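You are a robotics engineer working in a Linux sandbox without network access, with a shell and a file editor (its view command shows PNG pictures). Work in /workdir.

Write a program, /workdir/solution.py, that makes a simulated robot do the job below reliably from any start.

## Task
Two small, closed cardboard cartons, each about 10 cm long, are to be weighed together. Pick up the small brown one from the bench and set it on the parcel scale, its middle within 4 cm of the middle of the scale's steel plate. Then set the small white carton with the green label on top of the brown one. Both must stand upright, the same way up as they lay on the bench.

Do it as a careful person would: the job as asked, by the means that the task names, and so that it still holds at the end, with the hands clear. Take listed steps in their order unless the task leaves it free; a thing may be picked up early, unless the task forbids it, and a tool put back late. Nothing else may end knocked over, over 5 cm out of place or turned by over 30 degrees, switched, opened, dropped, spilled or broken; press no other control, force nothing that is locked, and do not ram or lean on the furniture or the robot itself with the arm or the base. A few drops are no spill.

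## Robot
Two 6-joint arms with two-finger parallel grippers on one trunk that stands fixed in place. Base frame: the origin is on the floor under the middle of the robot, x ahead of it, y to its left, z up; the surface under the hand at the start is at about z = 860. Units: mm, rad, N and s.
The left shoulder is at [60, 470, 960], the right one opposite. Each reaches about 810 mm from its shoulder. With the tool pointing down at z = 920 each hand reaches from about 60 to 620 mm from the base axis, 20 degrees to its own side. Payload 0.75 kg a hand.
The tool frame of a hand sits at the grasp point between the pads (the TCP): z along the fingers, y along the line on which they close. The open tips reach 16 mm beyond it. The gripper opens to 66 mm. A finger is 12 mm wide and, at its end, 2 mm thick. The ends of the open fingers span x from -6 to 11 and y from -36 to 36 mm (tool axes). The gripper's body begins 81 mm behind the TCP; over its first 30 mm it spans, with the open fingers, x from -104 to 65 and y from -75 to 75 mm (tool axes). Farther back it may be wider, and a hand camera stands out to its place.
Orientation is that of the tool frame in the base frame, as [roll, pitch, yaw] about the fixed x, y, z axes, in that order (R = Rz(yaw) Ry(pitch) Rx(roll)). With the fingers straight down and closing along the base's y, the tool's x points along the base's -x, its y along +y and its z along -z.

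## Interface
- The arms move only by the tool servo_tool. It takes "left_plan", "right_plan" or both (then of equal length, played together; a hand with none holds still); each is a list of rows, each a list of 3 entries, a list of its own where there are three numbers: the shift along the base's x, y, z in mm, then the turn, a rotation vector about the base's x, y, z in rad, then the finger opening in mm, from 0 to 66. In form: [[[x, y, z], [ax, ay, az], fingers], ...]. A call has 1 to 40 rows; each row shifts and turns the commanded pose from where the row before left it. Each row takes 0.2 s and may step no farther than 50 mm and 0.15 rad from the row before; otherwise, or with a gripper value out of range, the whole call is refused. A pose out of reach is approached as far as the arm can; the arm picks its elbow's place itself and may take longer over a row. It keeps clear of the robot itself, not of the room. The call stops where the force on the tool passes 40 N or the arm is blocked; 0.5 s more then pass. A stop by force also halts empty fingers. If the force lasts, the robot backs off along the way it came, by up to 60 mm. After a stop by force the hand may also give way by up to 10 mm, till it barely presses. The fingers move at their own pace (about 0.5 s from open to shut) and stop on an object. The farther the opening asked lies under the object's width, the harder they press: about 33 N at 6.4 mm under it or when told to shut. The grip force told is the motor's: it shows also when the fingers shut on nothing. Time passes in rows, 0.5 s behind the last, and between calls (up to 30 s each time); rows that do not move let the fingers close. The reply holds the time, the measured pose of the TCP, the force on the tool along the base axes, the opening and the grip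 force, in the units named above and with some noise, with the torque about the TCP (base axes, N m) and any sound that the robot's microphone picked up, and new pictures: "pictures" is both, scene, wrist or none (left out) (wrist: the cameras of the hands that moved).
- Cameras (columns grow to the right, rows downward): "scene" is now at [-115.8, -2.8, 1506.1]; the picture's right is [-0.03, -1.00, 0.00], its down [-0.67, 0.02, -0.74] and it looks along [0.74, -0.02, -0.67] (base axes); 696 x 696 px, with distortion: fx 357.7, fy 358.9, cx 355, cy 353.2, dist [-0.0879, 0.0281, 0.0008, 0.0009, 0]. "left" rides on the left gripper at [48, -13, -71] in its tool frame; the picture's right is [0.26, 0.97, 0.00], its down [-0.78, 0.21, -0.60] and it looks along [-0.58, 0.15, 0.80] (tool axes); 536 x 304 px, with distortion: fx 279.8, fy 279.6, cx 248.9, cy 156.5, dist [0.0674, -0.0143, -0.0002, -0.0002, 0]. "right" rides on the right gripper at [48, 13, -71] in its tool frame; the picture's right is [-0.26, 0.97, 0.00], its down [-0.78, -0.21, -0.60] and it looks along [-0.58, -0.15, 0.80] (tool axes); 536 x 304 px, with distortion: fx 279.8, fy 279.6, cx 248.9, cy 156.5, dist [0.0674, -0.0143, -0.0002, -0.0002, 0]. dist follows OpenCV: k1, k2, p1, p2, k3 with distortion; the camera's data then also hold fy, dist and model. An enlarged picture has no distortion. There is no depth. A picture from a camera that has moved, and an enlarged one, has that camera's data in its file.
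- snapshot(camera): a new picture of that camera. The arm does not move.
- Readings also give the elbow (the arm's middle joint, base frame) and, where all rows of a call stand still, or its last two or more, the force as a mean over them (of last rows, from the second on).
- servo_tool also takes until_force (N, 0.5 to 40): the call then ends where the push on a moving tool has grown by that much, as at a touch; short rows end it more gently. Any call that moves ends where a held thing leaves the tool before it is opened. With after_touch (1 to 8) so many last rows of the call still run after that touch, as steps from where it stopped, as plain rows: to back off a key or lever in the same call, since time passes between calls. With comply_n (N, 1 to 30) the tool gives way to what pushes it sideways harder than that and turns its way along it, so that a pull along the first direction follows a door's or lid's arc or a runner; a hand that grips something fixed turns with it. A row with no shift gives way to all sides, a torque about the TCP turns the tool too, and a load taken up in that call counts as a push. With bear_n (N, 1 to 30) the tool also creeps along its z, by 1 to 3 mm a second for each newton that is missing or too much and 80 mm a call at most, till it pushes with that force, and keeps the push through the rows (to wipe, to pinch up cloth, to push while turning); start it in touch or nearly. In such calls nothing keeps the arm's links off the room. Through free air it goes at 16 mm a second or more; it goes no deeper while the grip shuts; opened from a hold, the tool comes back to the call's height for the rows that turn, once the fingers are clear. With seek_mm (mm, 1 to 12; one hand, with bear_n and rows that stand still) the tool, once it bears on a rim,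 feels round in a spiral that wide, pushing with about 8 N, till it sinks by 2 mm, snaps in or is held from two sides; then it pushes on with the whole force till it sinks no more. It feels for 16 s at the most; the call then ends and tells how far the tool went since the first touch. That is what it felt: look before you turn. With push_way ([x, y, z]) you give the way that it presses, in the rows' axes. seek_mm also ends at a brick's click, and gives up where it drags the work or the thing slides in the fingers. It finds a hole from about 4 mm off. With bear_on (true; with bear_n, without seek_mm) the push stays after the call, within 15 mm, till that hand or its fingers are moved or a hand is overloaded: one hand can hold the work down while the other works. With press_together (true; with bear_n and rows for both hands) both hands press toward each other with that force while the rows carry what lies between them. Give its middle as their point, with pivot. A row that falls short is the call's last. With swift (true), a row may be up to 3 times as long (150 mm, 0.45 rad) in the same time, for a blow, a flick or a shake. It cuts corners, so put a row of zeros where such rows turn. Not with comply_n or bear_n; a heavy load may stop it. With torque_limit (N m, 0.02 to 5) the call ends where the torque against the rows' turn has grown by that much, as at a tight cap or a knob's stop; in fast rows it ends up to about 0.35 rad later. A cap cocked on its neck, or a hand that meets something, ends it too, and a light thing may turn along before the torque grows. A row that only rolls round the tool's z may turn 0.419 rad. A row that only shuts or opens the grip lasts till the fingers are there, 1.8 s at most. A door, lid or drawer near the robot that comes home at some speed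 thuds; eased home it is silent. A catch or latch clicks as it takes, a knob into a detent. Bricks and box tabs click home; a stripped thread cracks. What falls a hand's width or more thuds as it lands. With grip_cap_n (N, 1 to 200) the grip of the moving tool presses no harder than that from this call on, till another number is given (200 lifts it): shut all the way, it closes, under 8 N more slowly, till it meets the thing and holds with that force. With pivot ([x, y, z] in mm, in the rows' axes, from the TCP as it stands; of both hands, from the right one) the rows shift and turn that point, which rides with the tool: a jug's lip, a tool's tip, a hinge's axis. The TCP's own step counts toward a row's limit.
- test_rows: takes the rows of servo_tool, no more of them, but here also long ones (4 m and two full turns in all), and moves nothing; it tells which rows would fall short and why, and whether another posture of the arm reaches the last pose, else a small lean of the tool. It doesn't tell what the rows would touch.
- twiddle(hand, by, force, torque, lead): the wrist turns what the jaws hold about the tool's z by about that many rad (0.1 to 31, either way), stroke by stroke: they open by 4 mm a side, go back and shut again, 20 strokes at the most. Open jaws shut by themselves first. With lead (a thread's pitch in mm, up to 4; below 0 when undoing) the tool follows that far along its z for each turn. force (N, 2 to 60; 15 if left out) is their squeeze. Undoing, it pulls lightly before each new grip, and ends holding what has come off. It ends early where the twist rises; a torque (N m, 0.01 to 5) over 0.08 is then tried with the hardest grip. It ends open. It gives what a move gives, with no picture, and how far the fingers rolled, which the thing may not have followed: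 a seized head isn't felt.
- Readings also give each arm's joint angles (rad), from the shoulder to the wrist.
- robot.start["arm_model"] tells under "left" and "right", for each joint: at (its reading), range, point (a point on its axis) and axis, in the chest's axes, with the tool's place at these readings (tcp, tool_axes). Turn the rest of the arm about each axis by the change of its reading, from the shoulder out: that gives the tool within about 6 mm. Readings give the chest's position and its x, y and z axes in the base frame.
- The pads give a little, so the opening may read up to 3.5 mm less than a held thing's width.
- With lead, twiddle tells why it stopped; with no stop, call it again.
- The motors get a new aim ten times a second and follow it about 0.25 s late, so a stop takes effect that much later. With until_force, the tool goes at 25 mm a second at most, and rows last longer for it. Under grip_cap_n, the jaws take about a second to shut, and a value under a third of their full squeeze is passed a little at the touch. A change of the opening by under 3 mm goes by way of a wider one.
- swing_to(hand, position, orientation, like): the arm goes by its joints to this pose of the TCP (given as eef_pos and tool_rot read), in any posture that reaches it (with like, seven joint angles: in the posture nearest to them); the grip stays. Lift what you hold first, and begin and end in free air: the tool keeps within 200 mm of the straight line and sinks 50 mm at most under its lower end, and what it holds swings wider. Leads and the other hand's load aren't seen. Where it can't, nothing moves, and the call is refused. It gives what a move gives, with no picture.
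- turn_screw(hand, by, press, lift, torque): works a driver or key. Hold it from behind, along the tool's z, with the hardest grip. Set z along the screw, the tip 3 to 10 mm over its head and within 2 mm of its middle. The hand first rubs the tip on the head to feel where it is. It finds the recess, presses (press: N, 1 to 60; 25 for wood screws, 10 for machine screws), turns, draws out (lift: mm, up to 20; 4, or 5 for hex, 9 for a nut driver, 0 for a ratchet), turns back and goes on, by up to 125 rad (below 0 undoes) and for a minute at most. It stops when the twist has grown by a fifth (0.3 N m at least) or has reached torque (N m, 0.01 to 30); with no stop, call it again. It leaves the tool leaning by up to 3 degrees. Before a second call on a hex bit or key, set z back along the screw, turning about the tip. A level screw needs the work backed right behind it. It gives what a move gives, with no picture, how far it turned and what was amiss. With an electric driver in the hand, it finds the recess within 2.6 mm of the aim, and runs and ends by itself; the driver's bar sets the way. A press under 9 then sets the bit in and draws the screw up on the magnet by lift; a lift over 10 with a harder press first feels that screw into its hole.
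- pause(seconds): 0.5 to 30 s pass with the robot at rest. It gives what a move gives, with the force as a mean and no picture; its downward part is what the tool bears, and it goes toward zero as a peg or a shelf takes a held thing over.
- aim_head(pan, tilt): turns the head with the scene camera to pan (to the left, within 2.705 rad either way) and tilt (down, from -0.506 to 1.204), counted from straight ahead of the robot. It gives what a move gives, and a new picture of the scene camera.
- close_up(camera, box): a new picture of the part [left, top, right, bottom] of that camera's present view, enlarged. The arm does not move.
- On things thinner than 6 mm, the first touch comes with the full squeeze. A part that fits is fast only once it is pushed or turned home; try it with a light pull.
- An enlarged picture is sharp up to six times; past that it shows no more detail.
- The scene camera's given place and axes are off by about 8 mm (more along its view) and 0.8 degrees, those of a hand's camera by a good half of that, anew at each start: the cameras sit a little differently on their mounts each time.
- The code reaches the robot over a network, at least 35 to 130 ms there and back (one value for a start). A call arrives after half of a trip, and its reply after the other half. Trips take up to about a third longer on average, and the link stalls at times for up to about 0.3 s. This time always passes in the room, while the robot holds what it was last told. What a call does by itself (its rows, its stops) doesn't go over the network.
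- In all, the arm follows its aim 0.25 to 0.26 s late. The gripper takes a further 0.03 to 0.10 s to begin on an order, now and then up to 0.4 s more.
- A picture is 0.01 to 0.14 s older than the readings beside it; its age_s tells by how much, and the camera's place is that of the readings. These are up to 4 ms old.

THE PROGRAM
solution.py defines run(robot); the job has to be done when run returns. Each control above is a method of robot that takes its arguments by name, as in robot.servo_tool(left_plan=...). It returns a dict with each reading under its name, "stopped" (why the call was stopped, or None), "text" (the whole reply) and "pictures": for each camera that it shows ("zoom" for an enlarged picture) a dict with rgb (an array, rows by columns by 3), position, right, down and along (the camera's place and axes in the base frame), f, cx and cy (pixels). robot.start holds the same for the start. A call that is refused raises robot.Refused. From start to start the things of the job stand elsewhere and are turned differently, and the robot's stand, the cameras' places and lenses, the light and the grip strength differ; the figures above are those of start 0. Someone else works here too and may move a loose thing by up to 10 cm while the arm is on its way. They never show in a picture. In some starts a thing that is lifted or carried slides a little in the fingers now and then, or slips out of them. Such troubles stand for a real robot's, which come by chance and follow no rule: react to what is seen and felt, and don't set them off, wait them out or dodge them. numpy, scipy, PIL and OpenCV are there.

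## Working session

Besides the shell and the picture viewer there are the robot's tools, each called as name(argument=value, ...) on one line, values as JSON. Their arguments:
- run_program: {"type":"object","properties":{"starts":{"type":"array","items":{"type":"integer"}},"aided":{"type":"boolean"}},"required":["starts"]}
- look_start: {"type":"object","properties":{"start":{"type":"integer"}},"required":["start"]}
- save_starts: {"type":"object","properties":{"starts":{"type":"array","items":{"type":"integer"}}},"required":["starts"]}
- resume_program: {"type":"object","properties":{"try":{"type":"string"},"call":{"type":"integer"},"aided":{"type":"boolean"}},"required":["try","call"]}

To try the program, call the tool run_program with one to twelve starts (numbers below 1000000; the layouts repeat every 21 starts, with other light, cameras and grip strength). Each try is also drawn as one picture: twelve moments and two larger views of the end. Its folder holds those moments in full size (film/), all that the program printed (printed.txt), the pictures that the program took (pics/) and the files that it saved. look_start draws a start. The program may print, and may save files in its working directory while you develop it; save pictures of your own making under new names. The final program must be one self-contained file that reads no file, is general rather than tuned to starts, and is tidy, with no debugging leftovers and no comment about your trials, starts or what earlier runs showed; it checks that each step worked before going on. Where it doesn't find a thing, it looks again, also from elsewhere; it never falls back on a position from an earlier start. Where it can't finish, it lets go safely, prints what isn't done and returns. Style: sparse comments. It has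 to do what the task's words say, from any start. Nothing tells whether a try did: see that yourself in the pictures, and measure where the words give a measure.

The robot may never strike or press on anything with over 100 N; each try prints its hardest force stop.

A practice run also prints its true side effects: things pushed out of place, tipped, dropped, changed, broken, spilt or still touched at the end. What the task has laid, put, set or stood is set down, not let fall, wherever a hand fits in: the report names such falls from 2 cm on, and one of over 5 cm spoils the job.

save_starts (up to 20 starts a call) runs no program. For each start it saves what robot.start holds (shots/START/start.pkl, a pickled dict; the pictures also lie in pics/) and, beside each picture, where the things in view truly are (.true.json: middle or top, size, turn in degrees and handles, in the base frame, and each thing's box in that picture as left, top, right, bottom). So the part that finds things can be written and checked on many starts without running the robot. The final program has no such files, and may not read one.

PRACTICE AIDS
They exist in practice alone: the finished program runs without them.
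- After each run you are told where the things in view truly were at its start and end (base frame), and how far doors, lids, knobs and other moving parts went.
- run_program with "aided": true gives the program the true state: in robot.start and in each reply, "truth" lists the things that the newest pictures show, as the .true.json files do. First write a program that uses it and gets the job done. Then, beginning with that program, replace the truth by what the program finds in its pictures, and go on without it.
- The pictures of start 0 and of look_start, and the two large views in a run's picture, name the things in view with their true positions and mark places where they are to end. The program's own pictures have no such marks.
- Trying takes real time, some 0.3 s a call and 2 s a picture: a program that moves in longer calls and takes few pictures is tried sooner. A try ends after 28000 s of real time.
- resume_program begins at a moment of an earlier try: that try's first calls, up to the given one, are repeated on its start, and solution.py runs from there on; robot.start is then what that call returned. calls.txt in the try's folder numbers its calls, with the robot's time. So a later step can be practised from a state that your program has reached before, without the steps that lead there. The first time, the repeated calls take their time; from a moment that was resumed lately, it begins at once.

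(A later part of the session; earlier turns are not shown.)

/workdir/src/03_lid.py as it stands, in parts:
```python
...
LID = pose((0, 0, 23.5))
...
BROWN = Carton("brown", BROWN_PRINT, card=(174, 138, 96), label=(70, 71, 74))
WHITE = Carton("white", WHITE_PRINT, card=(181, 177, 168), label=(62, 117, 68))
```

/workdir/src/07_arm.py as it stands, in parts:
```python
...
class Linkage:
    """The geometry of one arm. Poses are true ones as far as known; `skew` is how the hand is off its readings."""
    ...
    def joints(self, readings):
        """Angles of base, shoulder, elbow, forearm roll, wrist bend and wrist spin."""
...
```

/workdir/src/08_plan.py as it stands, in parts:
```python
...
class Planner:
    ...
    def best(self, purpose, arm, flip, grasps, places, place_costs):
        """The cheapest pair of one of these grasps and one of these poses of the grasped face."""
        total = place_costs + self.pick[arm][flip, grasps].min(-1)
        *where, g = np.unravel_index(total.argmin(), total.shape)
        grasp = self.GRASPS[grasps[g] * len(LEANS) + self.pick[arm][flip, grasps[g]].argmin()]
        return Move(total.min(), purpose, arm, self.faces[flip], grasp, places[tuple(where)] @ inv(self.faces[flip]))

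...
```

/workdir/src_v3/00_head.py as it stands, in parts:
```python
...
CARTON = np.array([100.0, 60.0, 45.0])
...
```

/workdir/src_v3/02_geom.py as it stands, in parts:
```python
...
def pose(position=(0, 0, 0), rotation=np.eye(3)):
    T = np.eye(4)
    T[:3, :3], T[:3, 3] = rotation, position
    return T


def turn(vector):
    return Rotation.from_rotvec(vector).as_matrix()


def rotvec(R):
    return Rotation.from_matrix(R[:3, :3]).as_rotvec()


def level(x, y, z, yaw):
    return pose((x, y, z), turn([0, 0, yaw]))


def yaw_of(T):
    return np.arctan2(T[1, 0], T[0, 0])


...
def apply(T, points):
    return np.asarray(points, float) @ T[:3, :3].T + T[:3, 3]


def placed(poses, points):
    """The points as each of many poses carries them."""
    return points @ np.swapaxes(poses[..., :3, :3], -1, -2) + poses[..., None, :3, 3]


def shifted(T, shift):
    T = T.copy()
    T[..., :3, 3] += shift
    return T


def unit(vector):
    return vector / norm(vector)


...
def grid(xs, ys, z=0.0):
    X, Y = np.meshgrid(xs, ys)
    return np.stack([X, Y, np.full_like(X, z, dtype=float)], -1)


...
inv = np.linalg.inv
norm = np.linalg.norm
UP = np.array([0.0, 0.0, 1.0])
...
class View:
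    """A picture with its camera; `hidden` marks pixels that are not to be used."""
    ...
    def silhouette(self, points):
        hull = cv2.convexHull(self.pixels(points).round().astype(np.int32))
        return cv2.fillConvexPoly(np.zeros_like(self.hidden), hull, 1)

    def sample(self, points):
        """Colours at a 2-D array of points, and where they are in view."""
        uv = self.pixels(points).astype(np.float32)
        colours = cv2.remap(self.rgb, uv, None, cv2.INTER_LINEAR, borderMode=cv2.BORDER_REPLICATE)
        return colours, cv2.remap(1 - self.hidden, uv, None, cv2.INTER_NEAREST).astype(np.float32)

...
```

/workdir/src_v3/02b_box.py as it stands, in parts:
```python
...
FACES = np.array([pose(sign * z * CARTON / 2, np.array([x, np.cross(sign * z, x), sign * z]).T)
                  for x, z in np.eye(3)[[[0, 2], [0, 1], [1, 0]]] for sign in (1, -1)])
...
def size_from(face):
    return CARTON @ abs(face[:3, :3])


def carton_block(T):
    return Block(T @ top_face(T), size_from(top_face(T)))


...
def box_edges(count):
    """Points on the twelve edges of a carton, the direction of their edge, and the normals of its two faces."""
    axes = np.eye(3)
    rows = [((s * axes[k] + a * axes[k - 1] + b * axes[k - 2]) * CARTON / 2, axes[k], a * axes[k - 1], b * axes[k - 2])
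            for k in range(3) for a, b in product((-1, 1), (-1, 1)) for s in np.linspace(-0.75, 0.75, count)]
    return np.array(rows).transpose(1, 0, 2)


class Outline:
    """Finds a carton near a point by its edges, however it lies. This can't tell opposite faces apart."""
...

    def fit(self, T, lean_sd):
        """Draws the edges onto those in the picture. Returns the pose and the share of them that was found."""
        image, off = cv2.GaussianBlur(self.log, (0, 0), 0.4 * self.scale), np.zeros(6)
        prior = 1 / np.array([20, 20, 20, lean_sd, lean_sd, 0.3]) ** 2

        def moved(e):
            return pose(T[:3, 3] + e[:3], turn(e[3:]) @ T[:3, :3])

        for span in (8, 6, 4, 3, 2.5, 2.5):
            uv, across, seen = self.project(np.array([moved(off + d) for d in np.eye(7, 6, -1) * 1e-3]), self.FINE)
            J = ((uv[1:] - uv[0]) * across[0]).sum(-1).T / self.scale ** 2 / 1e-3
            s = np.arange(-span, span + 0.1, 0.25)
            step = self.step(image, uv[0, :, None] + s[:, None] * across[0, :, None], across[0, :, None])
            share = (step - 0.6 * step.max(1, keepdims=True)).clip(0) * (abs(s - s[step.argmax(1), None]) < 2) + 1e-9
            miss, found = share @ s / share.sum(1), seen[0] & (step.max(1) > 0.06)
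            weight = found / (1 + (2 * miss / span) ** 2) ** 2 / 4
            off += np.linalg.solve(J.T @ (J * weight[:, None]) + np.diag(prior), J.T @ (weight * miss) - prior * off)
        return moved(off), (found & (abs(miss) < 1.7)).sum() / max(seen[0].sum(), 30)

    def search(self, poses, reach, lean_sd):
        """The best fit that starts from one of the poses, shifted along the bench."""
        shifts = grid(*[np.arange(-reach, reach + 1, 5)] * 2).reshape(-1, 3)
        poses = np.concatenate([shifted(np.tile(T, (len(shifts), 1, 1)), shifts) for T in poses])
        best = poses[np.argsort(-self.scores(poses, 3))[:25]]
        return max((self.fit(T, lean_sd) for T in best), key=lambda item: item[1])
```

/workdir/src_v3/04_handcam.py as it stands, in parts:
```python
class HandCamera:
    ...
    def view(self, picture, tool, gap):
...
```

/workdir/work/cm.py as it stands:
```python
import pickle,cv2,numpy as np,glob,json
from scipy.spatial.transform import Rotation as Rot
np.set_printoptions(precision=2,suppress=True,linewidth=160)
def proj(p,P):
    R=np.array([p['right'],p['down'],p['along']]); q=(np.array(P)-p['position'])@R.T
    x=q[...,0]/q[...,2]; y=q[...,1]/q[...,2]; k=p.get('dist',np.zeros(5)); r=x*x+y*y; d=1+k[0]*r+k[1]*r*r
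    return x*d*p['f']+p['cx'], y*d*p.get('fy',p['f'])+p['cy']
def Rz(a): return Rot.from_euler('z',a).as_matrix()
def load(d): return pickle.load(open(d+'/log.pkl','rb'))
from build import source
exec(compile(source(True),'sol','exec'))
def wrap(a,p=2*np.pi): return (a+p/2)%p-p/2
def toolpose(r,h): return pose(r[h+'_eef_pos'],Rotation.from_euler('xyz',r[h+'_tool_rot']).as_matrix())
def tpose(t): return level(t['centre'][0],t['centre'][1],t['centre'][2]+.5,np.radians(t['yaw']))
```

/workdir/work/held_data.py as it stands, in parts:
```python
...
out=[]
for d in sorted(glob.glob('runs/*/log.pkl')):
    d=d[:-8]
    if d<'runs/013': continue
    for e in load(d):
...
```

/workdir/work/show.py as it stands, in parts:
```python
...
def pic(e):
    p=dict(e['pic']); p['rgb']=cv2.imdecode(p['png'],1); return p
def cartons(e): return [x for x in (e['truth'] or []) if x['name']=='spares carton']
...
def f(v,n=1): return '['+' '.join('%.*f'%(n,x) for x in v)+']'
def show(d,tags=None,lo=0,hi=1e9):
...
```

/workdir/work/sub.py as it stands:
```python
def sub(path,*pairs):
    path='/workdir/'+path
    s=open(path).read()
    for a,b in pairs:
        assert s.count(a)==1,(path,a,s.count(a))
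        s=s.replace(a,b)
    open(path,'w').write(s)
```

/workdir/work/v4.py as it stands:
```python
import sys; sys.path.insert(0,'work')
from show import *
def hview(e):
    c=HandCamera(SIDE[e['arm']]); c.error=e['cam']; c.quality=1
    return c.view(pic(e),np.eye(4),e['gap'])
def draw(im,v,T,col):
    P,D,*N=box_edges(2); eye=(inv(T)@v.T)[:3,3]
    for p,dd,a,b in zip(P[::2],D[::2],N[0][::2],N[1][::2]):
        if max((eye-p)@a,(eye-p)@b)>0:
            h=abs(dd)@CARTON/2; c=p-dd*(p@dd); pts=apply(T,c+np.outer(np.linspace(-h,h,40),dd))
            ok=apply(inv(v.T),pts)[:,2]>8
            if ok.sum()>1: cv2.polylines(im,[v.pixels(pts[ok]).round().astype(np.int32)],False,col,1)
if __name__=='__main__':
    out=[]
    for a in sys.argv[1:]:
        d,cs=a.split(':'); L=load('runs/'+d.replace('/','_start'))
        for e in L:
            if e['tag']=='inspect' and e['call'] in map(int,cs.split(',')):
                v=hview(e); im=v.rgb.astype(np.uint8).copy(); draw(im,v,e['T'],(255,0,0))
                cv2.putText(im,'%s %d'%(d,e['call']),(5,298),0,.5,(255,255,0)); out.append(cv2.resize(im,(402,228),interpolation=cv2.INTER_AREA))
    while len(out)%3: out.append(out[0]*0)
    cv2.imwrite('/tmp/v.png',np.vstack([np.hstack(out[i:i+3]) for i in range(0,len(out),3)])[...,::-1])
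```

```bash
cd /workdir && python work/v4.py 016/14:109,112,114 017/3:124,127,131,205,208,210 017/6:118,121,125; python work/show.py runs/017_start3 inspect,play 122 145 | cut -c1-150
```

```text
122 play r z[326.0 81.9 884.0] lag[1.2 0.2 -0.7] s++-+--[6 16 -13][1.0 1.1 1.0 0.8] F[-8 -15 2] g66.0 
124 inspect m0.90 d[0.9 -0.1 0.6] rot[0.2 -0.1 0.0] y-0.1 [([321.0, 92.0, 883.0], 75.0, 0), ([646.0, 99.0, 882.0], 128.0, 0)]
125 play r z[325.5 84.1 911.8] lag[1.7 -2.0 3.5] s+---++[7 18 -17][1.0 1.1 1.0 0.8] F[-2 -5 -12] g59.7 
126 play r z[395.6 42.8 969.0] lag[0.3 -2.4 6.5] s----++[4 14 -9][1.1 1.1 1.3 0.8] F[2 4 -11] g59.4 
127 inspect m0.70 d[0.0 0.0 0.0] rot[-0.0 -0.0 0.0] y-0.1 [([389.0, 48.0, 942.0], 57.0, 1), ([646.0, 99.0, 882.0], 128.0, 0)]
128 play r z[482.5 -41.7 970.8] lag[-0.8 -1.9 4.6] s--+-++[0 9 6][1.2 1.1 1.4 0.8] F[17 21 -2] g59.4 
129 inspect m0.70 d[0.0 0.0 0.0] rot[-0.0 -0.0 0.0] y-0.1 [([476.0, -36.0, 940.0], 30.0, 2), ([646.0, 99.0, 882.0], 128.0, 0)]
130 play r z[543.2 -157.6 974.7] lag[1.5 -0.3 0.5] s--+-++[-5 -3 24][1.3 1.1 1.4 0.6] F[22 20 -1] g59.4 
131 inspect m0.70 d[0.0 0.0 0.0] rot[-0.0 -0.0 0.0] y-0.1 [([537.0, -152.0, 943.0], 1.0, 2), ([646.0, 99.0, 882.0], 128.0, 0)]
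132 play r z[546.3 -158.6 970.2] lag[-1.6 0.7 -11.0] s-++--+[-10 0 21][1.3 1.1 1.4 0.6] F[11 10 18] g59.3 
133 play r z[546.3 -158.8 970.3] lag[-1.6 0.9 -11.1] s-++++-[-10 -4 10][1.3 1.6 1.4 1.6] F[-1 -0 12] g59.6 
134 play r z[546.3 -158.8 970.3] lag[-1.6 0.9 -11.1] s-++++-[-11 -4 8][1.3 1.6 1.4 1.6] F[-1 1 13] g59.6 
135 play r z[546.3 -158.8 970.3] lag[-1.6 0.9 -15.1] s-+++--[-10 -4 4][1.3 1.6 1.4 1.6] F[-4 -3 13] g59.6 
136 play r z[546.0 -158.4 970.3] lag[0.3 -0.4 0.0] soooooo[-10 -5 7][1.3 1.6 1.4 1.6] F[-9 -8 -8] g59.6 
138 play r z[547.0 -157.8 981.4] lag[-2.1 -1.0 -6.3] s+---+-[-10 -3 16][1.3 1.6 1.4 1.6] F[-0 -2 -10] g65.9 
139 play r z[543.4 -158.4 988.4] lag[-0.9 -0.4 -4.6] s+-+-++[-8 -7 24][1.2 1.6 1.4 1.6] F[20 17 2] g65.9 
140 play r z[540.1 -159.5 994.4] lag[-0.0 0.7 -2.0] s+--++-[-6 -6 26][1.1 1.6 1.4 1.6] F[-1 -2 -11] g65.9 
141 play r z[537.5 -159.1 1001.6] lag[0.1 0.3 -0.5] s+--++-[-5 -4 25][1.1 1.6 1.4 1.6] F[-1 -2 -10] g65.9 
142 play r z[529.4 -156.8 1029.6] lag[0.7 -2.0 -1.5] s+--++-[-5 -5 23][1.1 1.6 1.4 1.6] F[-1 -1 -9] g65.9 
143 play r z[229.6 -515.2 1091.4] lag[0.4 -4.8 -11.4] s--+-+-[-6 -9 28][1.0 1.6 1.4 1.6] F[11 -2 7] g65.9 
```

View /tmp/v.png

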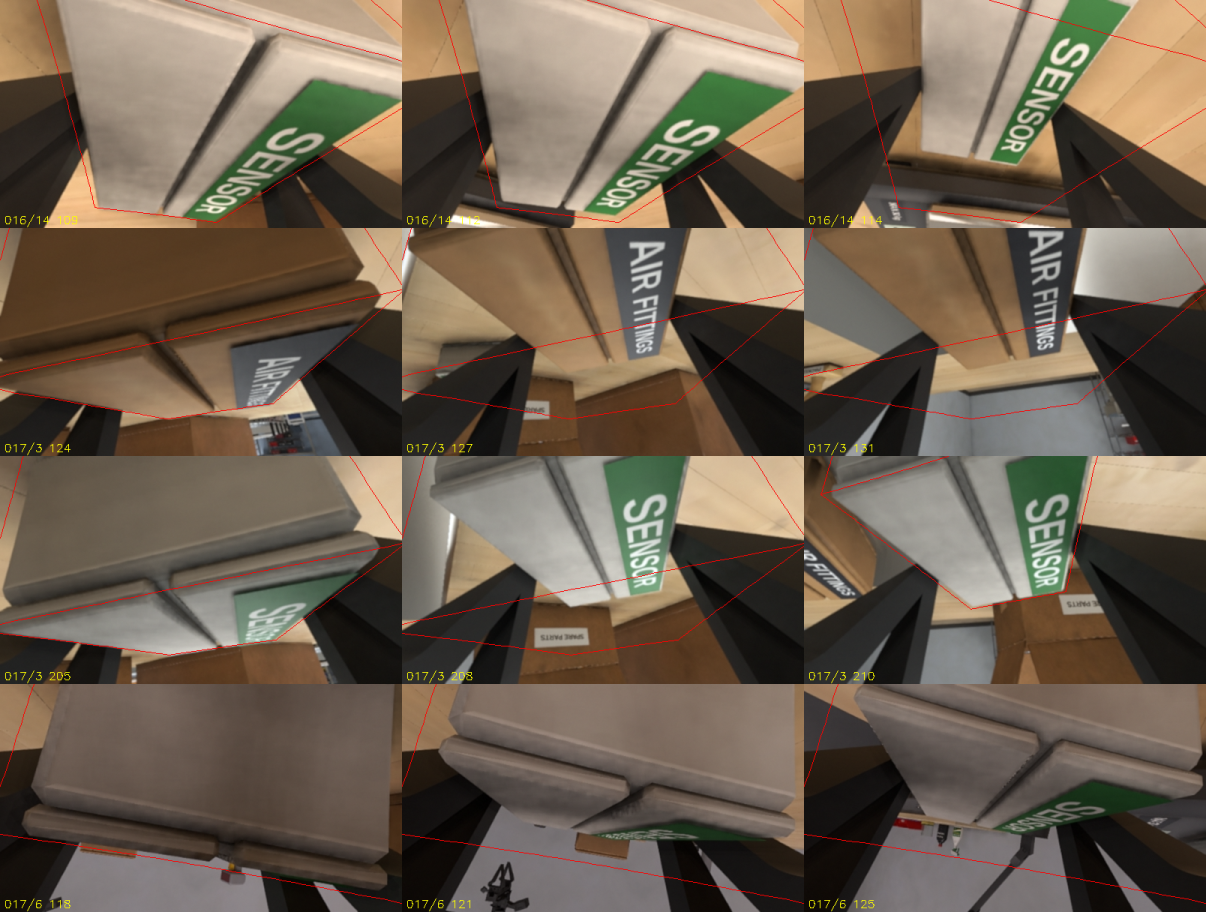

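```bash
cd /workdir
cat > work/fin_data.py <<'EOF'
import sys; sys.path.insert(0,'work')
from show import *
out=[]
for d in sorted(glob.glob('runs/*/log.pkl')):
    d=d[:-8]
    if d<'runs/013': continue
    L=load(d); B=None
    for e in L:
        if e['tag']=='found' and e.get('place') is not None:
            if e['name']=='brown': B=e['place']
            elif e['place'][2,3]>970 and B is not None:
                out.append(dict(run=d[5:].replace('_start','/'),pic=e['pic'],fix=e['fix'],W=e['place'],raw=e['T'],B=B,truth=[tpose(c) for c in cartons([x for x in L if x['tag']=='scene' and x['call']<=e['call']][-1])]))
pickle.dump(out,open('work/fin.pkl','wb')); print(len(out))
ims=[]
for e in out[-15:]:
    im=pic(e)['rgb']; h=im.shape[0]; im=cv2.resize(im[h//5:h*9//10,h*3//20:h*17//20],(240,240),interpolation=cv2.INTER_AREA); cv2.putText(im,e['run'],(5,15),0,.5,(255,0,0)); ims.append(im)
cv2.imwrite('/tmp/v.png',np.vstack([np.hstack(ims[i:i+5]) for i in range(0,15,5)])[...,::-1])
EOF
python work/fin_data.py
```

```text
18
```

View /tmp/v.png

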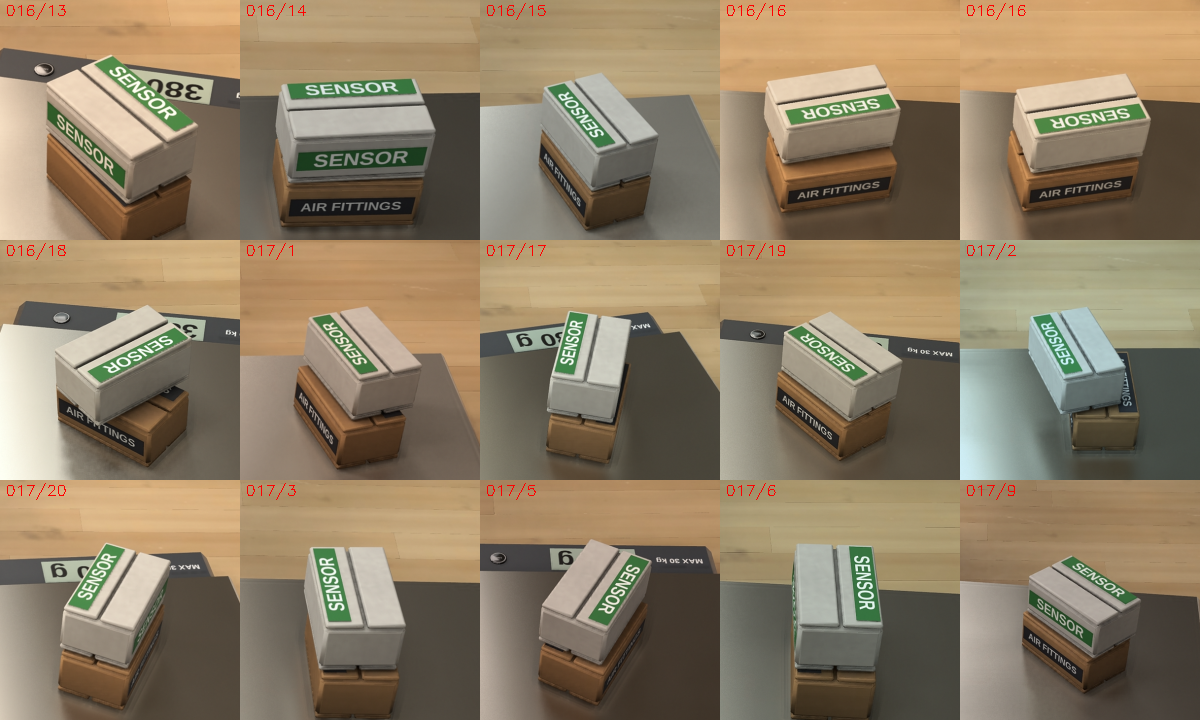

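```bash
cd /workdir && cat > /tmp/e.py <<'EOF'
import sys; sys.path.insert(0,'work')
from sub import sub
sub('src/02b_box.py',
("""    rows = [((s * axes[k] + a * axes[k - 1] + b * axes[k - 2]) * CARTON / 2, axes[k], a * axes[k - 1], b * axes[k - 2])
            for k in range(3) for a, b in product((-1, 1), (-1, 1)) for s in np.linspace(-0.75, 0.75, count)]
""","""    rows = [((s * axes[k] + a + b) * (CARTON / 2 - rounding), axes[k], a, b)
            for k, rounding in enumerate((0.7, 0.7, 2.4))
            for a, b in product((axes[k - 1], -axes[k - 1]), (axes[k - 2], -axes[k - 2]))
            for s in np.linspace(-0.78, 0.78, count)]
"""),
("""    def fit(self, T, lean_sd):""","""    def fit(self, T, lean_sd, height_sd=20):"""),
("np.array([20, 20, 20, lean_sd, lean_sd, 0.3])","np.array([20, 20, height_sd, lean_sd, lean_sd, 0.3])"),
("""    def search(self, poses, reach, lean_sd):""","""    def search(self, poses, reach, *freedom):"""),
("self.fit(T, lean_sd) for T in best","self.fit(T, *freedom) for T in best"))
EOF
python /tmp/e.py; cat > work/v7.py <<'EOF'
import sys,time; sys.path.insert(0,'work')
from v4 import *
D=pickle.load(open('work/fin.pkl','rb'))
rng=np.random.default_rng(0)
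def one(e):
    v=View(pic(e)); v.T=e['fix']@v.T
    W=e['W']; tb,tw=sorted(e['truth'],key=lambda T:T[2,3])
    ref=shifted(tb,(W-tw)[:3,3]*[1,1,0]); ref[2,3]=938.5
    v.hidden=cv2.erode(v.silhouette(carton_block(W).corners),np.ones((int(sys.argv[1]),)*2)) if int(sys.argv[1])>0 else cv2.dilate(v.silhouette(carton_block(W).corners),np.ones((-int(sys.argv[1]),)*2))
    o=Outline(v,W[:3,3]); s=e['run']+' '
    im=v.rgb.astype(np.uint8).copy()
    for k in range(4):
        B=e['B'] if k==0 else pose(e['B'][:3,3]+np.r_[rng.uniform(-22,22,2),0],turn(rng.uniform(-.3,.3)*UP)@e['B'][:3,:3])
        T,share=o.search([B@level(0,0,0,y) for y in np.arange(-.45,.5,.09)],45,0.003,0.5)
        s+=' | %.2f %s %.0f'%(share,f((T-ref)[:2,3],0),np.degrees(wrap(yaw_of(T)-yaw_of(ref))))
        if k<2: draw(im,v,T,[(255,0,0),(0,0,255)][k])
    h=im.shape[0]
    return s+' old %s'%f((e['B']-ref)[:2,3],0),cv2.resize(im[h//5:h*9//10,h*3//20:h*17//20],(240,240),interpolation=cv2.INTER_AREA)
if __name__=='__main__':
    from multiprocessing import Pool
    cv2.setNumThreads(1)
    with Pool(2) as p: R=p.map(one,D)
    for r in R: print(r[0])
    ims=[r[1] for r in R[-15:]]
    cv2.imwrite('/tmp/v.png',np.vstack([np.hstack(ims[i:i+5]) for i in range(0,15,5)])[...,::-1])
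EOF
time python work/v7.py -9
```

```text
013/10  | 0.86 [1 -0] 3 | 0.88 [1 -0] 3 | 0.88 [1 -0] 3 | 0.88 [1 -0] 3 old [2 0]
013/8  | 0.83 [0 -0] -0 | 0.82 [-0 -2] 2 | 0.84 [0 -0] -0 | 0.80 [0 -0] -0 old [-1 -2]
016/11  | 0.85 [2 0] 3 | 0.91 [2 -0] 2 | 0.87 [2 0] 3 | 0.87 [2 0] 2 old [0 0]
016/13  | 0.78 [2 0] 2 | 0.74 [14 22] -31 | 0.82 [2 0] 2 | 0.74 [2 1] 2 old [-0 -0]
016/14  | 0.83 [1 -1] 4 | 0.73 [-0 -2] 2 | 0.83 [0 -1] 3 | 0.76 [-0 -2] 1 old [-1 -1]
016/15  | 1.00 [1 0] 2 | 1.00 [1 0] 2 | 1.00 [1 0] 2 | 1.00 [1 0] 2 old [1 1]
016/16  | 0.81 [-1 1] 3 | 0.82 [-1 3] -1 | 0.81 [-2 1] 3 | 0.84 [-1 2] 3 old [-0 4]
016/16  | 0.74 [11 -0] 5 | 0.81 [13 -1] 5 | 0.77 [1 1] -0 | 0.84 [13 -1] 5 old [1 2]
016/18  | 0.75 [2 -4] -7 | 0.81 [2 -2] -3 | 0.74 [1 -1] 1 | 0.80 [7 -5] -2 old [3 2]
017/1  | 0.89 [-0 -0] 2 | 0.90 [-0 -0] 2 | 0.89 [-0 -0] 3 | 0.81 [-1 0] 2 old [2 -5]
017/17  | 0.86 [5 0] 4 | 0.86 [5 0] 4 | 0.86 [5 0] 4 | 0.83 [5 1] 2 old [6 2]
017/19  | 0.81 [3 -5] -8 | 0.89 [0 -1] 1 | 0.79 [3 -6] -9 | 0.77 [4 -6] -9 old [-0 -0]
017/2  | 0.72 [2 -0] 2 | 0.79 [2 0] 1 | 0.74 [1 1] 3 | 0.79 [2 0] 1 old [-7 26]
017/20  | 0.78 [5 3] 4 | 0.78 [5 5] 6 | 0.75 [5 6] 7 | 0.80 [5 3] 4 old [-1 0]
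017/3  | 0.76 [1 -7] -7 | 0.78 [1 -7] -7 | 0.79 [-0 -0] 1 | 0.77 [1 -8] -7 old [-1 1]
017/5  | 0.79 [3 9] 15 | 0.81 [31 -11] 2 | 0.77 [3 -0] 1 | 0.78 [3 -0] 1 old [-0 -2]
017/6  | 0.78 [-0 -0] 0 | 0.78 [-0 -0] 0 | 0.78 [-0 -0] 0 | 0.78 [-0 -0] 0 old [-0 -0]
017/9  | 0.78 [13 -8] -11 | 0.73 [11 -7] -11 | 0.75 [13 -7] -10 | 0.80 [14 -8] -10 old [-1 0]
real	0m35.225s
user	1m0.964s
sys	0m1.327s
```

View /tmp/v.png

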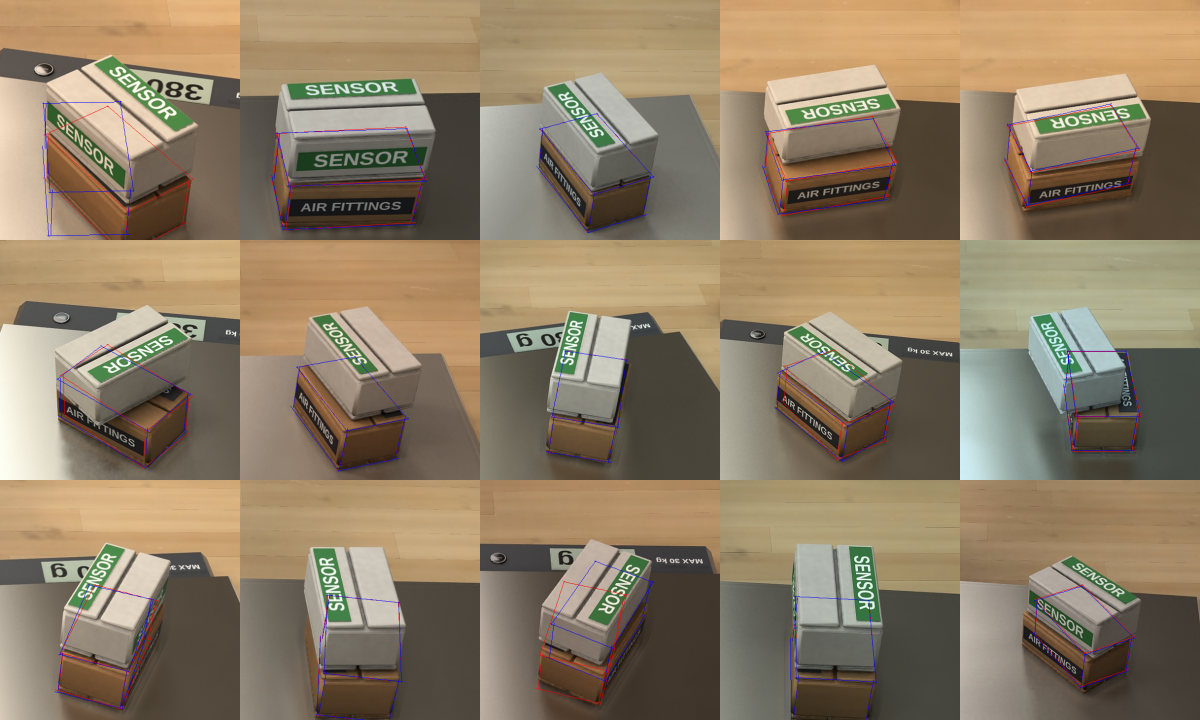

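```bash
cd /workdir && cp src_v3/02b_box.py src/02b_box.py && cat > /tmp/e.py <<'EOF'
import sys; sys.path.insert(0,'work')
from sub import sub
sub('src/02b_box.py',
("""    rows = [((s * axes[k] + a * axes[k - 1] + b * axes[k - 2]) * CARTON / 2, axes[k], a * axes[k - 1], b * axes[k - 2])
            for k in range(3) for a, b in product((-1, 1), (-1, 1)) for s in np.linspace(-0.75, 0.75, count)]
""","""    rows = [((s * axes[k] + a + b) * (CARTON / 2 - rounding), axes[k], a, b)
            for k, rounding in enumerate((0.7, 0.7, 2.4))
            for a, b in product((axes[k - 1], -axes[k - 1]), (axes[k - 2], -axes[k - 2]))
            for s in np.linspace(-0.78, 0.78, count)]
"""))
open('src/02b_box.py','a').write('''

class Portrait:
    """A carton's faces as one picture showed them, to know it by where its label doesn't show."""

    def __init__(self, view, T, rim):
        eye = (inv(T) @ view.T)[:3, 3]
        sheets = [(face, [np.arange(-half, half + 1, 2.5) for half in size_from(face)[:2] / 2 + rim]) for face in FACES
                  if unit(eye - face[:3, 3]) @ face[:3, 2] > 0.1]
        points = np.concatenate([apply(face, grid(*spans).reshape(-1, 3)) for face, spans in sheets])
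        colours, seen = view.sample(apply(T, points[None]))
        self.points, self.features = points[seen[0] > 0], self.features_of(colours[seen > 0])

    @staticmethod
    def features_of(colours):
        log = np.log(colours + 20)
        return 2 * log - 1.2 * log.mean(-1, keepdims=True)

    def likeness(self, view, poses):
        """How well the picture agrees with the portrait, at each pose."""
        colours, seen = view.sample(placed(poses, self.points))
        count = seen.sum(1)
        share = (seen / (count[:, None] + 1e-6))[..., None]
        a, b = [(c - (c * share).sum(1, keepdims=True)) * seen[..., None] for c in (self.features, self.features_of(colours))]
        ab, aa, bb = [(c * d).sum((1, 2)) for c, d in ((a, b), (a, a), (b, b))]
        return 2 * ab / (aa + bb + 1e-6) * np.minimum(count / 250, 1)

    def search(self, view, T):
        """The best pose on the same level, and its likeness."""
        for step, n in ((4, 10), (1, 3)):
            steps = np.arange(-n, n + 1) * step
            poses = np.array([[T @ level(x, y, 0, yaw) for x in steps for y in steps] for yaw in steps[::2] / 80])
            scores = np.array([self.likeness(view, row) for row in poses])
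            T = poses.reshape(-1, 4, 4)[scores.argmax()]
        return T, scores.max()
''')
sub('work/fin_data.py',("B=e['place']","B=e['place']; Be=e"),("B=B,","B=B,Bpic=Be['pic'],Bfix=Be['fix'],"))
sub('work/v7.py',("""        T,share=o.search([B@level(0,0,0,y) for y in np.arange(-.45,.5,.09)],45,0.003,0.5)
""","""        T,share=po.search(v,B)
"""),("o=Outline(v,W[:3,3]);","v0=View(pic(dict(pic=e['Bpic']))); v0.T=e['Bfix']@v0.T; po=Portrait(v0,e['B'],float(sys.argv[2]));"),("range(4)","range(3)"))
EOF
python /tmp/e.py; python work/fin_data.py; time python work/v7.py -9 2.5
```

```text
18
013/10  | 0.94 [1 -0] 0 | 0.94 [1 -0] 0 | 0.94 [2 0] 2 old [2 0]
013/8  | 0.91 [-2 -0] 1 | 0.91 [-1 -0] 3 | 0.91 [-2 -0] 3 old [-1 -2]
016/11  | 0.98 [1 1] 2 | 0.98 [0 1] 1 | 0.98 [1 1] 2 old [0 0]
016/13  | 0.97 [1 0] 1 | 0.97 [2 0] 1 | 0.97 [1 1] 1 old [-0 -0]
016/14  | 0.97 [-1 -1] 1 | 0.89 [0 -2] -1 | 0.97 [-1 -1] 1 old [-1 -1]
016/15  | 0.93 [-0 0] -1 | 0.95 [1 1] 0 | 0.95 [1 0] -1 old [1 1]
016/16  | 0.93 [-1 0] 1 | 0.93 [-1 1] 1 | 0.92 [-1 1] 1 old [-0 4]
016/16  | 0.95 [-1 0] 1 | 0.97 [0 -0] 0 | 0.95 [-1 -1] -0 old [1 2]
016/18  | 0.87 [-1 -1] -1 | 0.88 [-1 -0] -0 | 0.88 [-1 -1] -0 old [3 2]
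017/1  | 0.92 [-1 -0] -0 | 0.96 [-1 -1] 1 | 0.95 [0 -1] 0 old [2 -5]
017/17  | 0.84 [5 2] 6 | 0.89 [3 0] 1 | 0.86 [3 1] 4 old [6 2]
017/19  | 0.95 [-1 -1] -1 | 0.96 [-0 -1] -1 | 0.97 [-1 -1] -0 old [-0 -0]
017/2  | 0.78 [1 -0] 0 | 0.77 [1 -1] -1 | 0.78 [1 -0] -0 old [-7 26]
017/20  | 0.88 [0 -0] -0 | 0.88 [-2 1] 0 | 0.89 [-0 -0] 1 old [-1 0]
017/3  | 0.94 [1 -0] 1 | 0.94 [1 1] 1 | 0.96 [1 -0] 0 old [-1 1]
017/5  | 0.85 [-0 -1] 0 | 0.86 [0 -1] 1 | 0.78 [3 -3] 1 old [-0 -2]
017/6  | 0.92 [1 -0] 1 | 0.90 [1 -1] -0 | 0.92 [0 -1] -1 old [-0 -0]
017/9  | 0.95 [-1 0] -0 | 0.93 [-0 -0] -1 | 0.99 [-0 0] 0 old [-1 0]
real	2m47.993s
user	4m48.703s
sys	0m36.548s
```

```bash
cd /workdir && cat > work/v8.py <<'EOF'
import sys,time; sys.path.insert(0,'work')
from v4 import *
D=pickle.load(open('work/held.pkl','rb'))
def lidportrait(c):
    p=Portrait.__new__(Portrait)
    im=cv2.resize(c.lid,None,fx=.5,fy=.5,interpolation=cv2.INTER_AREA)
    p.points=apply(LID,grid(np.arange(-47,48,2),np.arange(-27,28,2)).reshape(-1,3)); p.features=p.features_of(im.reshape(-1,3)); return p
def slid(held):
    down=-held[:3,2]; al=np.cross([0,1,0],down)
    return np.array([[pose(held[:3,3]+x*al+z*down,turn([0,p,0])@held[:3,:3]) for x in np.arange(-12,13,3) for z in np.arange(-4,33,2)] for p in np.arange(-.5,.51,.1)])
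def one(ee):
    e,prev,first=ee
    v=hview(e); held=e['expected']; r={}
    c=BROWN if e['name']=='b' else WHITE
    lid,m=c.fit(v,held@LID,0.06); r['m0']=m; best=(lid,m)
    if m<.88:
        P=slid(held); po=lidportrait(c); s=np.array([po.likeness(v,row) for row in P]).ravel(); P=P.reshape(-1,4,4)
        r['s']=s.max()
        for n,k in enumerate(np.argsort(-s)[:8]):
            lid,m=c.fit(v,P[k]@LID,0.06)
            if m>best[1] and abs(lid[1,3])<4 and abs(lid[1,1])>.97: best=(lid,m)
            if m>.88: break
    r['m']=best[1]; T=best[0]@inv(LID); Dl=inv(held)@T; r['d']=Dl[:3,3]; r['piv']=np.degrees(rotvec(Dl)[1])
    if prev is not None:
        v.hidden[:]=0; v0=hview(prev); v0.hidden[:]=0
        r['like']=[Portrait(v0,held,rim).likeness(v,held[None])[0] for rim in (-1,-3)]
    return r
if __name__=='__main__':
    from multiprocessing import Pool
    cv2.setNumThreads(1)
    G=[]
    for i,e in enumerate(D):
        if e['k']==0:
            first=e; v=hview(e); col=v.sample(apply(e['T'],[[[0,-10*s,22] for s in(1,)]]))[0]
            c=v.sample(apply(e['T'],[[[49*np.sign((inv(e['T'])@v.T)[0,3]),0,15]]]))[0][0,0] if e['grasp'][0]>.4 else col[0,0]
            name='b' if c[2]/c[0]<.62 else 'w'
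        e['name']=name
        if abs(e['expected'][1,1])>.9 and e['expected'][2,2]<-.3: G.append((e,D[i-1] if e['k'] else None,first))
    with Pool(2) as p: R=p.map(one,G)
    pickle.dump(([{k:x for k,x in g[0].items() if k!='pic'} for g in G],R),open('/tmp/r.pkl','wb'))
    for (e,_,_),r in zip(G,R):
        if r['m0']<.88 and (r['m']>.7 and norm(r['d'])>4 or 'like' in r and r['m']<.8 and r['like'][0]<.9):
            print(e['run'],e['call'],e['name'],'t%.0f'%np.degrees(e['grasp'][0]),'old %.2f m %.2f s %.2f'%(e['match'],r['m'],r['s']),f(r['d'],0),'p%.0f'%r['piv'],f(r.get('like',[]),2),'true',e['true']['tilt'] if e['true'] else '')
    print(len(G),sum(r['m']<.8 for r in R))
EOF
time python work/v8.py
```

```text
013/10 157 w t35 old 0.70 m 0.78 s 0.30 [-8 4 -1] p1 [0.96 0.96] true 0
013/10 159 w t35 old 0.70 m 0.78 s 0.34 [-9 4 -1] p1 [0.99 0.99] true 0
013/8 28 b t50 old 0.70 m 0.00 s 0.14 [0 0 0] p-0 [0.85 0.78] true 1
013/8 34 b t50 old 0.70 m 0.00 s 0.06 [0 0 0] p-0 [0.85 0.95] true 2
013/8 125 w t50 old 0.70 m 0.00 s 0.14 [-0 0 -0] p0 [0.82 0.87] true 1
014/0 56 b t40 old 0.70 m 0.84 s 0.74 [4 0 -3] p1 [0.60 0.60] true 63
014/0 58 b t40 old 0.70 m 0.86 s 0.68 [5 0 -3] p1 [0.91 0.93] true 78
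014/0 143 b t40 old 0.70 m 0.73 s 0.39 [6 -2 2] p-1 [] true 0
015/10 240 b t25 old 0.70 m 0.89 s 0.46 [-3 3 2] p-1 [] true 0
016/11 67 b t40 old 0.74 m 0.83 s 0.69 [5 -0 1] p-0 [] true 0
016/11 157 w t45 old 0.70 m 0.00 s 0.12 [-0 0 0] p0 [0.90 0.89] true 1
016/11 159 w t45 old 0.70 m 0.00 s 0.10 [-0 0 0] p0 [0.88 0.93] true 1
016/11 161 w t45 old 0.70 m 0.00 s 0.10 [-0 0 0] p0 [0.83 0.88] true 1
016/13 75 b t25 old 0.96 m 0.96 s 0.80 [0 0 -6] p-1 [0.51 0.52] true 1
016/13 119 w t30 old 0.96 m 0.96 s 0.71 [2 1 -7] p-2 [0.20 0.09] true 0
016/14 114 w t15 old 0.70 m 0.98 s 0.78 [2 0 -33] p-3 [0.21 0.13] true 1
016/14 116 w t15 old 0.70 m 0.99 s 0.79 [2 0 -33] p-3 [0.58 0.56] true 2
016/14 157 w t30 old 0.92 m 0.94 s 0.55 [1 -1 -5] p-1 [0.33 0.26] true 1
016/16 110 w t55 old 0.70 m 0.00 s 0.16 [0 0 0] p0 [0.81 0.78] true 1
016/16 112 w t55 old 0.70 m 0.00 s 0.21 [0 0 0] p0 [0.87 0.83] true 1
016/16 114 w t55 old 0.70 m 0.00 s 0.25 [0 0 0] p0 [0.88 0.86] true 1
016/18 120 w t45 old 0.70 m 0.00 s 0.41 [-0 0 0] p-0 [0.59 0.58] true 2
016/18 122 w t45 old 0.70 m 0.00 s 0.42 [-0 0 0] p-0 [0.53 0.52] true 1
016/18 124 w t45 old 0.70 m 0.00 s 0.43 [-0 0 0] p-0 [0.51 0.55] true 2
017/1 78 b t40 old 0.70 m 0.70 s 0.60 [-39 15 -3] p0 [0.75 0.63] true 1
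017/1 80 b t40 old 0.70 m 0.62 s 0.64 [-44 16 -3] p1 [0.80 0.71] true 2
017/1 82 b t40 old 0.70 m 0.00 s 0.61 [-0 -0 0] p-0 [0.80 0.49] true 4
017/1 119 w t50 old 0.70 m 0.00 s 0.14 [0 0 0] p-0 [0.75 0.91] true 1
017/1 163 w t40 old 0.70 m 0.76 s 0.62 [2 0 -2] p-0 [0.71 0.62] true 1
017/1 165 w t40 old 0.70 m 0.77 s 0.63 [2 0 -2] p-0 [0.45 0.52] true 2
017/1 167 w t40 old 0.70 m 0.77 s 0.62 [3 0 -2] p-0 [0.36 0.39] true 2
017/17 90 b t-5 old 0.98 m 0.98 s 0.81 [-2 -1 -6] p3 [0.42 0.37] true 11
017/19 28 b t0 old 0.99 m 0.99 s 0.84 [0 0 -30] p0 [0.43 0.30] true 0
017/19 148 w t30 old 0.97 m 0.97 s 0.77 [1 0 -23] p-0 [-0.12 -0.29] true 1
017/2 83 b t35 old 0.70 m 0.85 s 0.52 [-13 5 -2] p1 [] true 0
017/2 86 b t35 old 0.70 m 0.86 s 0.56 [-13 4 -2] p1 [0.95 0.95] true 1
017/2 88 b t35 old 0.93 m 0.93 s 0.76 [-0 -0 -6] p0 [0.34 0.35] true 2
017/2 129 w t50 old 0.70 m 0.00 s 0.10 [0 0 0] p0 [0.41 0.18] true 88
017/2 131 w t50 old 0.70 m 0.00 s 0.29 [0 0 0] p0 [0.78 0.75] true 80
017/2 133 w t50 old 0.70 m 0.00 s 0.21 [0 0 0] p0 [0.87 0.86] true 80
017/2 272 w t35 old 0.70 m 0.00 s 0.27 [-0 0 -0] p-0 [0.03 -0.11] true 30
017/2 274 w t35 old 0.70 m 0.00 s 0.39 [-0 0 -0] p-0 [0.32 0.24] true 26
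017/2 276 w t35 old 0.70 m 0.63 s 0.58 [-1 -0 -26] p18 [0.44 0.33] true 18
017/20 78 w t20 old 0.98 m 0.98 s 0.73 [-1 -0 -6] p1 [0.38 0.24] true 1
017/20 82 w t20 old 0.91 m 0.91 s 0.70 [-1 -0 -4] p1 [0.58 0.53] true 2
017/20 121 w t40 old 0.93 m 0.93 s 0.71 [-1 -0 -5] p-0 [0.41 0.32] true 1
017/3 127 b t30 old 0.70 m 0.97 s 0.81 [-1 0 -27] p-0 [-0.26 -0.33] true 1
017/3 129 b t30 old 0.70 m 0.97 s 0.82 [-1 0 -30] p-2 [0.55 0.52] true 2
017/3 131 b t30 old 0.70 m 0.98 s 0.82 [-2 0 -30] p-1 [0.48 0.46] true 2
017/3 166 w t45 old 0.70 m 0.00 s 0.25 [0 -0 0] p-0 [0.74 0.73] true 6
017/3 168 w t45 old 0.70 m 0.00 s 0.24 [0 -0 0] p-0 [0.89 0.91] true 6
017/3 208 w t30 old 0.70 m 0.96 s 0.74 [0 0 -29] p-0 [-0.20 -0.27] true 0
017/3 210 w t30 old 0.74 m 0.96 s 0.78 [0 0 -29] p-0 [0.71 0.70] true 1
017/5 27 b t15 old 0.99 m 0.99 s 0.76 [0 -0 -6] p-6 [0.74 0.65] true 6
017/5 156 w t20 old 0.99 m 0.99 s 0.82 [0 0 -5] p1 [0.49 0.39] true 2
017/6 76 b t35 old 0.74 m 0.97 s 0.68 [0 0 -8] p-2 [0.13 0.17] true 2
017/6 78 b t35 old 0.97 m 0.97 s 0.77 [-4 -0 -3] p-3 [0.63 0.63] true 3
017/6 121 w t45 old 0.70 m 0.73 s 0.32 [8 3 -8] p-4 [0.45 0.28] true 3
017/6 123 w t45 old 0.70 m 0.88 s 0.51 [-1 -1 -13] p-5 [0.73 0.63] true 6
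017/6 125 w t45 old 0.70 m 0.88 s 0.51 [1 -0 -13] p-6 [0.87 0.83] true 6
017/6 160 w t35 old 0.70 m 0.00 s 0.38 [0 0 0] p-0 [0.31 0.20] true 4
017/6 162 w t35 old 0.81 m 0.00 s 0.39 [0 0 0] p-0 [0.50 0.43] true 3
017/6 164 w t35 old 0.84 m 0.86 s 0.72 [-4 1 -0] p0 [0.90 0.96] true 1
017/9 80 b t35 old 0.70 m 0.81 s 0.46 [-13 6 -1] p1 [] true 0
017/9 83 b t35 old 0.70 m 0.80 s 0.50 [-15 7 -1] p1 [0.95 0.97] true 0
017/9 85 b t35 old 0.70 m 0.91 s 0.69 [-4 2 -4] p2 [0.25 0.32] true 2
017/9 167 w t35 old 0.70 m 0.84 s 0.37 [-6 2 -1] p1 [] true 0
017/9 170 w t35 old 0.70 m 0.85 s 0.42 [-5 2 -1] p1 [0.88 0.94] true 1
017/9 172 w t35 old 0.84 m 0.86 s 0.46 [-4 1 -1] p1 [0.92 0.94] true 0
330 66
real	2m0.310s
user	3m24.018s
sys	0m26.289s
```

```bash
cd /workdir && cat > /tmp/a.py <<'EOF'
import sys; sys.path.insert(0,'work')
from show import *
L=load('runs/017_start17')
K=Linkage(-1)
for e in L:
    if e['tag']=='move' and e['call']>150: print(e['move']['grasp'])
    if e['tag'] in('play',) and 167<e['call']<182:
        print(e['call'],f(e['reading'][:3,3],0),'q',K.joints(e['reading']),'F',e['force'],(e['stopped'] or '')[:18],f(e['stiff'][:,1:3].T.ravel(),1))
EOF
python /tmp/a.py; python work/show.py runs/017_start17 inspect 160 190 | cut -c1-170
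```

```text
(np.float64(0.6981317007977318), -10, 11, 0)
168 [500 66 895] q [ 0.83  1.12  0.6   0.27  0.78 -0.36] F [-21.7, -23.6, -1.7]  [0.9 0.8 0.6 0.8]
171 [501 67 923] q [ 0.83  1.12  0.5   0.24  0.89 -0.31] F [-2.7, -2.7, -9.8]  [0.9 0.8 0.6 0.8]
172 [516 44 986] q [ 0.83  1.03  0.46  0.07  0.97 -0.04] F [-23.3, -26.0, -8.7] stopped in row 11  [1.0 0.8 0.9 0.8]
174 [533 -36 1006] q [ 0.83  0.82  0.78 -0.36  0.92  0.59] F [5.4, 6.5, 3.8]  [1.0 0.8 0.9 0.8]
176 [510 -162 1030] q [ 0.8   0.64  0.98 -0.61  1.27  1.21] F [15.6, 17.9, 2.8]  [1.0 0.8 0.9 0.8]
178 [508 -165 1007] q [ 0.8   0.64  1.06 -0.62  1.21  1.25] F [6.1, 7.6, 4.0]  [1.0 0.8 0.9 0.8]
179 [509 -166 1009] q [ 0.8   0.64  1.06 -0.62  1.21  1.25] F [-2.4, -1.9, -9.8]  [1.0 0.8 0.9 0.8]
180 [510 -166 1007] q [ 0.79  0.64  1.06 -0.62  1.2   1.25] F [13.0, 16.1, 0.5]  [1.0 0.8 1.1 0.8]
181 [509 -166 1003] q [ 0.79  0.64  1.07 -0.62  1.19  1.25] F [14.9, 15.7, 1.5]  [1.0 0.8 1.1 0.8]
170 inspect m0.92 d[1.3 -0.1 -1.1] rot[0.2 -0.4 -0.5] y-0.1 [([514.0, -163.0, 938.0], 162.0, 0), ([500.0, 84.0, 883.0], 61.0, 0)]
173 inspect m0.91 d[-0.1 0.1 -0.0] rot[0.1 0.0 -0.0] y-0.0 [([514.0, -163.0, 938.0], 162.0, 0), ([518.0, 61.0, 974.0], 49.0, 1)]
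175 inspect m0.70 d[0.0 0.0 0.0] rot[-0.0 -0.0 -0.0] y-0.0 [([514.0, -163.0, 938.0], 162.0, 0), ([539.0, -22.0, 996.0], 22.0, 1)]
177 inspect m0.70 d[0.0 0.0 0.0] rot[-0.0 -0.0 -0.0] y-0.0 [([514.0, -163.0, 938.0], 162.0, 0), ([518.0, -156.0, 1022.0], -16.0, 2)]
```

```bash
cd /workdir && diff -rq src src_v3; sed -n '/^class Portrait/,$p' src/02b_box.py; grep -n "lean_sd\|\.fit(" src/*.py | cut -c1-150; cat work/sub.py
```

```text
Files src/02b_box.py and src_v3/02b_box.py differ
Files src/03_lid.py and src_v3/03_lid.py differ
Files src/07_arm.py and src_v3/07_arm.py differ
Files src/08_plan.py and src_v3/08_plan.py differ
Files src/09_main.py and src_v3/09_main.py differ
class Portrait:
    """A carton's faces as one picture showed them, to know it by where its label doesn't show."""

    def __init__(self, view, T, rim):
        eye = (inv(T) @ view.T)[:3, 3]
        sheets = [(face, [np.arange(-half, half + 1, 2.5) for half in size_from(face)[:2] / 2 + rim]) for face in FACES
                  if unit(eye - face[:3, 3]) @ face[:3, 2] > 0.1]
        points = np.concatenate([apply(face, grid(*spans).reshape(-1, 3)) for face, spans in sheets])
        colours, seen = view.sample(apply(T, points[None]))
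        self.points, self.features = points[seen[0] > 0], self.features_of(colours[seen > 0])

    @staticmethod
    def features_of(colours):
        log = np.log(colours + 20)
        return 2 * log - 1.2 * log.mean(-1, keepdims=True)

    def likeness(self, view, poses):
        """How well the picture agrees with the portrait, at each pose."""
        colours, seen = view.sample(placed(poses, self.points))
        count = seen.sum(1)
        share = (seen / (count[:, None] + 1e-6))[..., None]
        a, b = [(c - (c * share).sum(1, keepdims=True)) * seen[..., None] for c in (self.features, self.features_of(colours))]
        ab, aa, bb = [(c * d).sum((1, 2)) for c, d in ((a, b), (a, a), (b, b))]
        return 2 * ab / (aa + bb + 1e-6) * np.minimum(count / 250, 1)

    def search(self, view, T):
        """The best pose on the same level, and its likeness."""
        for step, n in ((4, 10), (1, 3)):
            steps = np.arange(-n, n + 1) * step
            poses = np.array([[T @ level(x, y, 0, yaw) for x in steps for y in steps] for yaw in steps[::2] / 80])
            scores = np.array([self.likeness(view, row) for row in poses])
            T = poses.reshape(-1, 4, 4)[scores.argmax()]
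        return T, scores.max()
src/02b_box.py:104:    def fit(self, T, lean_sd):
src/02b_box.py:107:        prior = 1 / np.array([20, 20, 20, lean_sd, lean_sd, 0.3]) ** 2
src/02b_box.py:123:    def search(self, poses, reach, lean_sd):
src/02b_box.py:128:        return max((self.fit(T, lean_sd) for T in best), key=lambda item: item[1])
src/03_lid.py:56:    def fit(self, view, guess, lean_sd=0.1, blurs=(3, 2, 2, 1.4, 1.4, 1, 1, 0.7, 0.7, 0.7)):
src/03_lid.py:61:        prior = 1 / np.array([40, 40, 25, lean_sd, lean_sd, 0.3]) ** 2
src/03_lid.py:97:            best = max(best, self.fit(view, T), key=lambda item: item[1])
src/03_lid.py:120:        fits = [outline.fit(T, 0.08) for T in options]
src/03_lid.py:131:                total += max(frontal - 0.1, 0) * (self.fit(view, lid, 0.03)[1] - 0.5)
src/03_lid.py:139:                lid, match = self.fit(view, expected @ face, 0.025) if reach < 40 else (None, 0)
src/07_arm.py:299:            lid, match = carton.fit(view, self.tool @ held @ shifted(LID, -slide * UP), 0.06)
def sub(path,*pairs):
    path='/workdir/'+path
    s=open(path).read()
    for a,b in pairs:
        assert s.count(a)==1,(path,a,s.count(a))
        s=s.replace(a,b)
    open(path,'w').write(s)
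```

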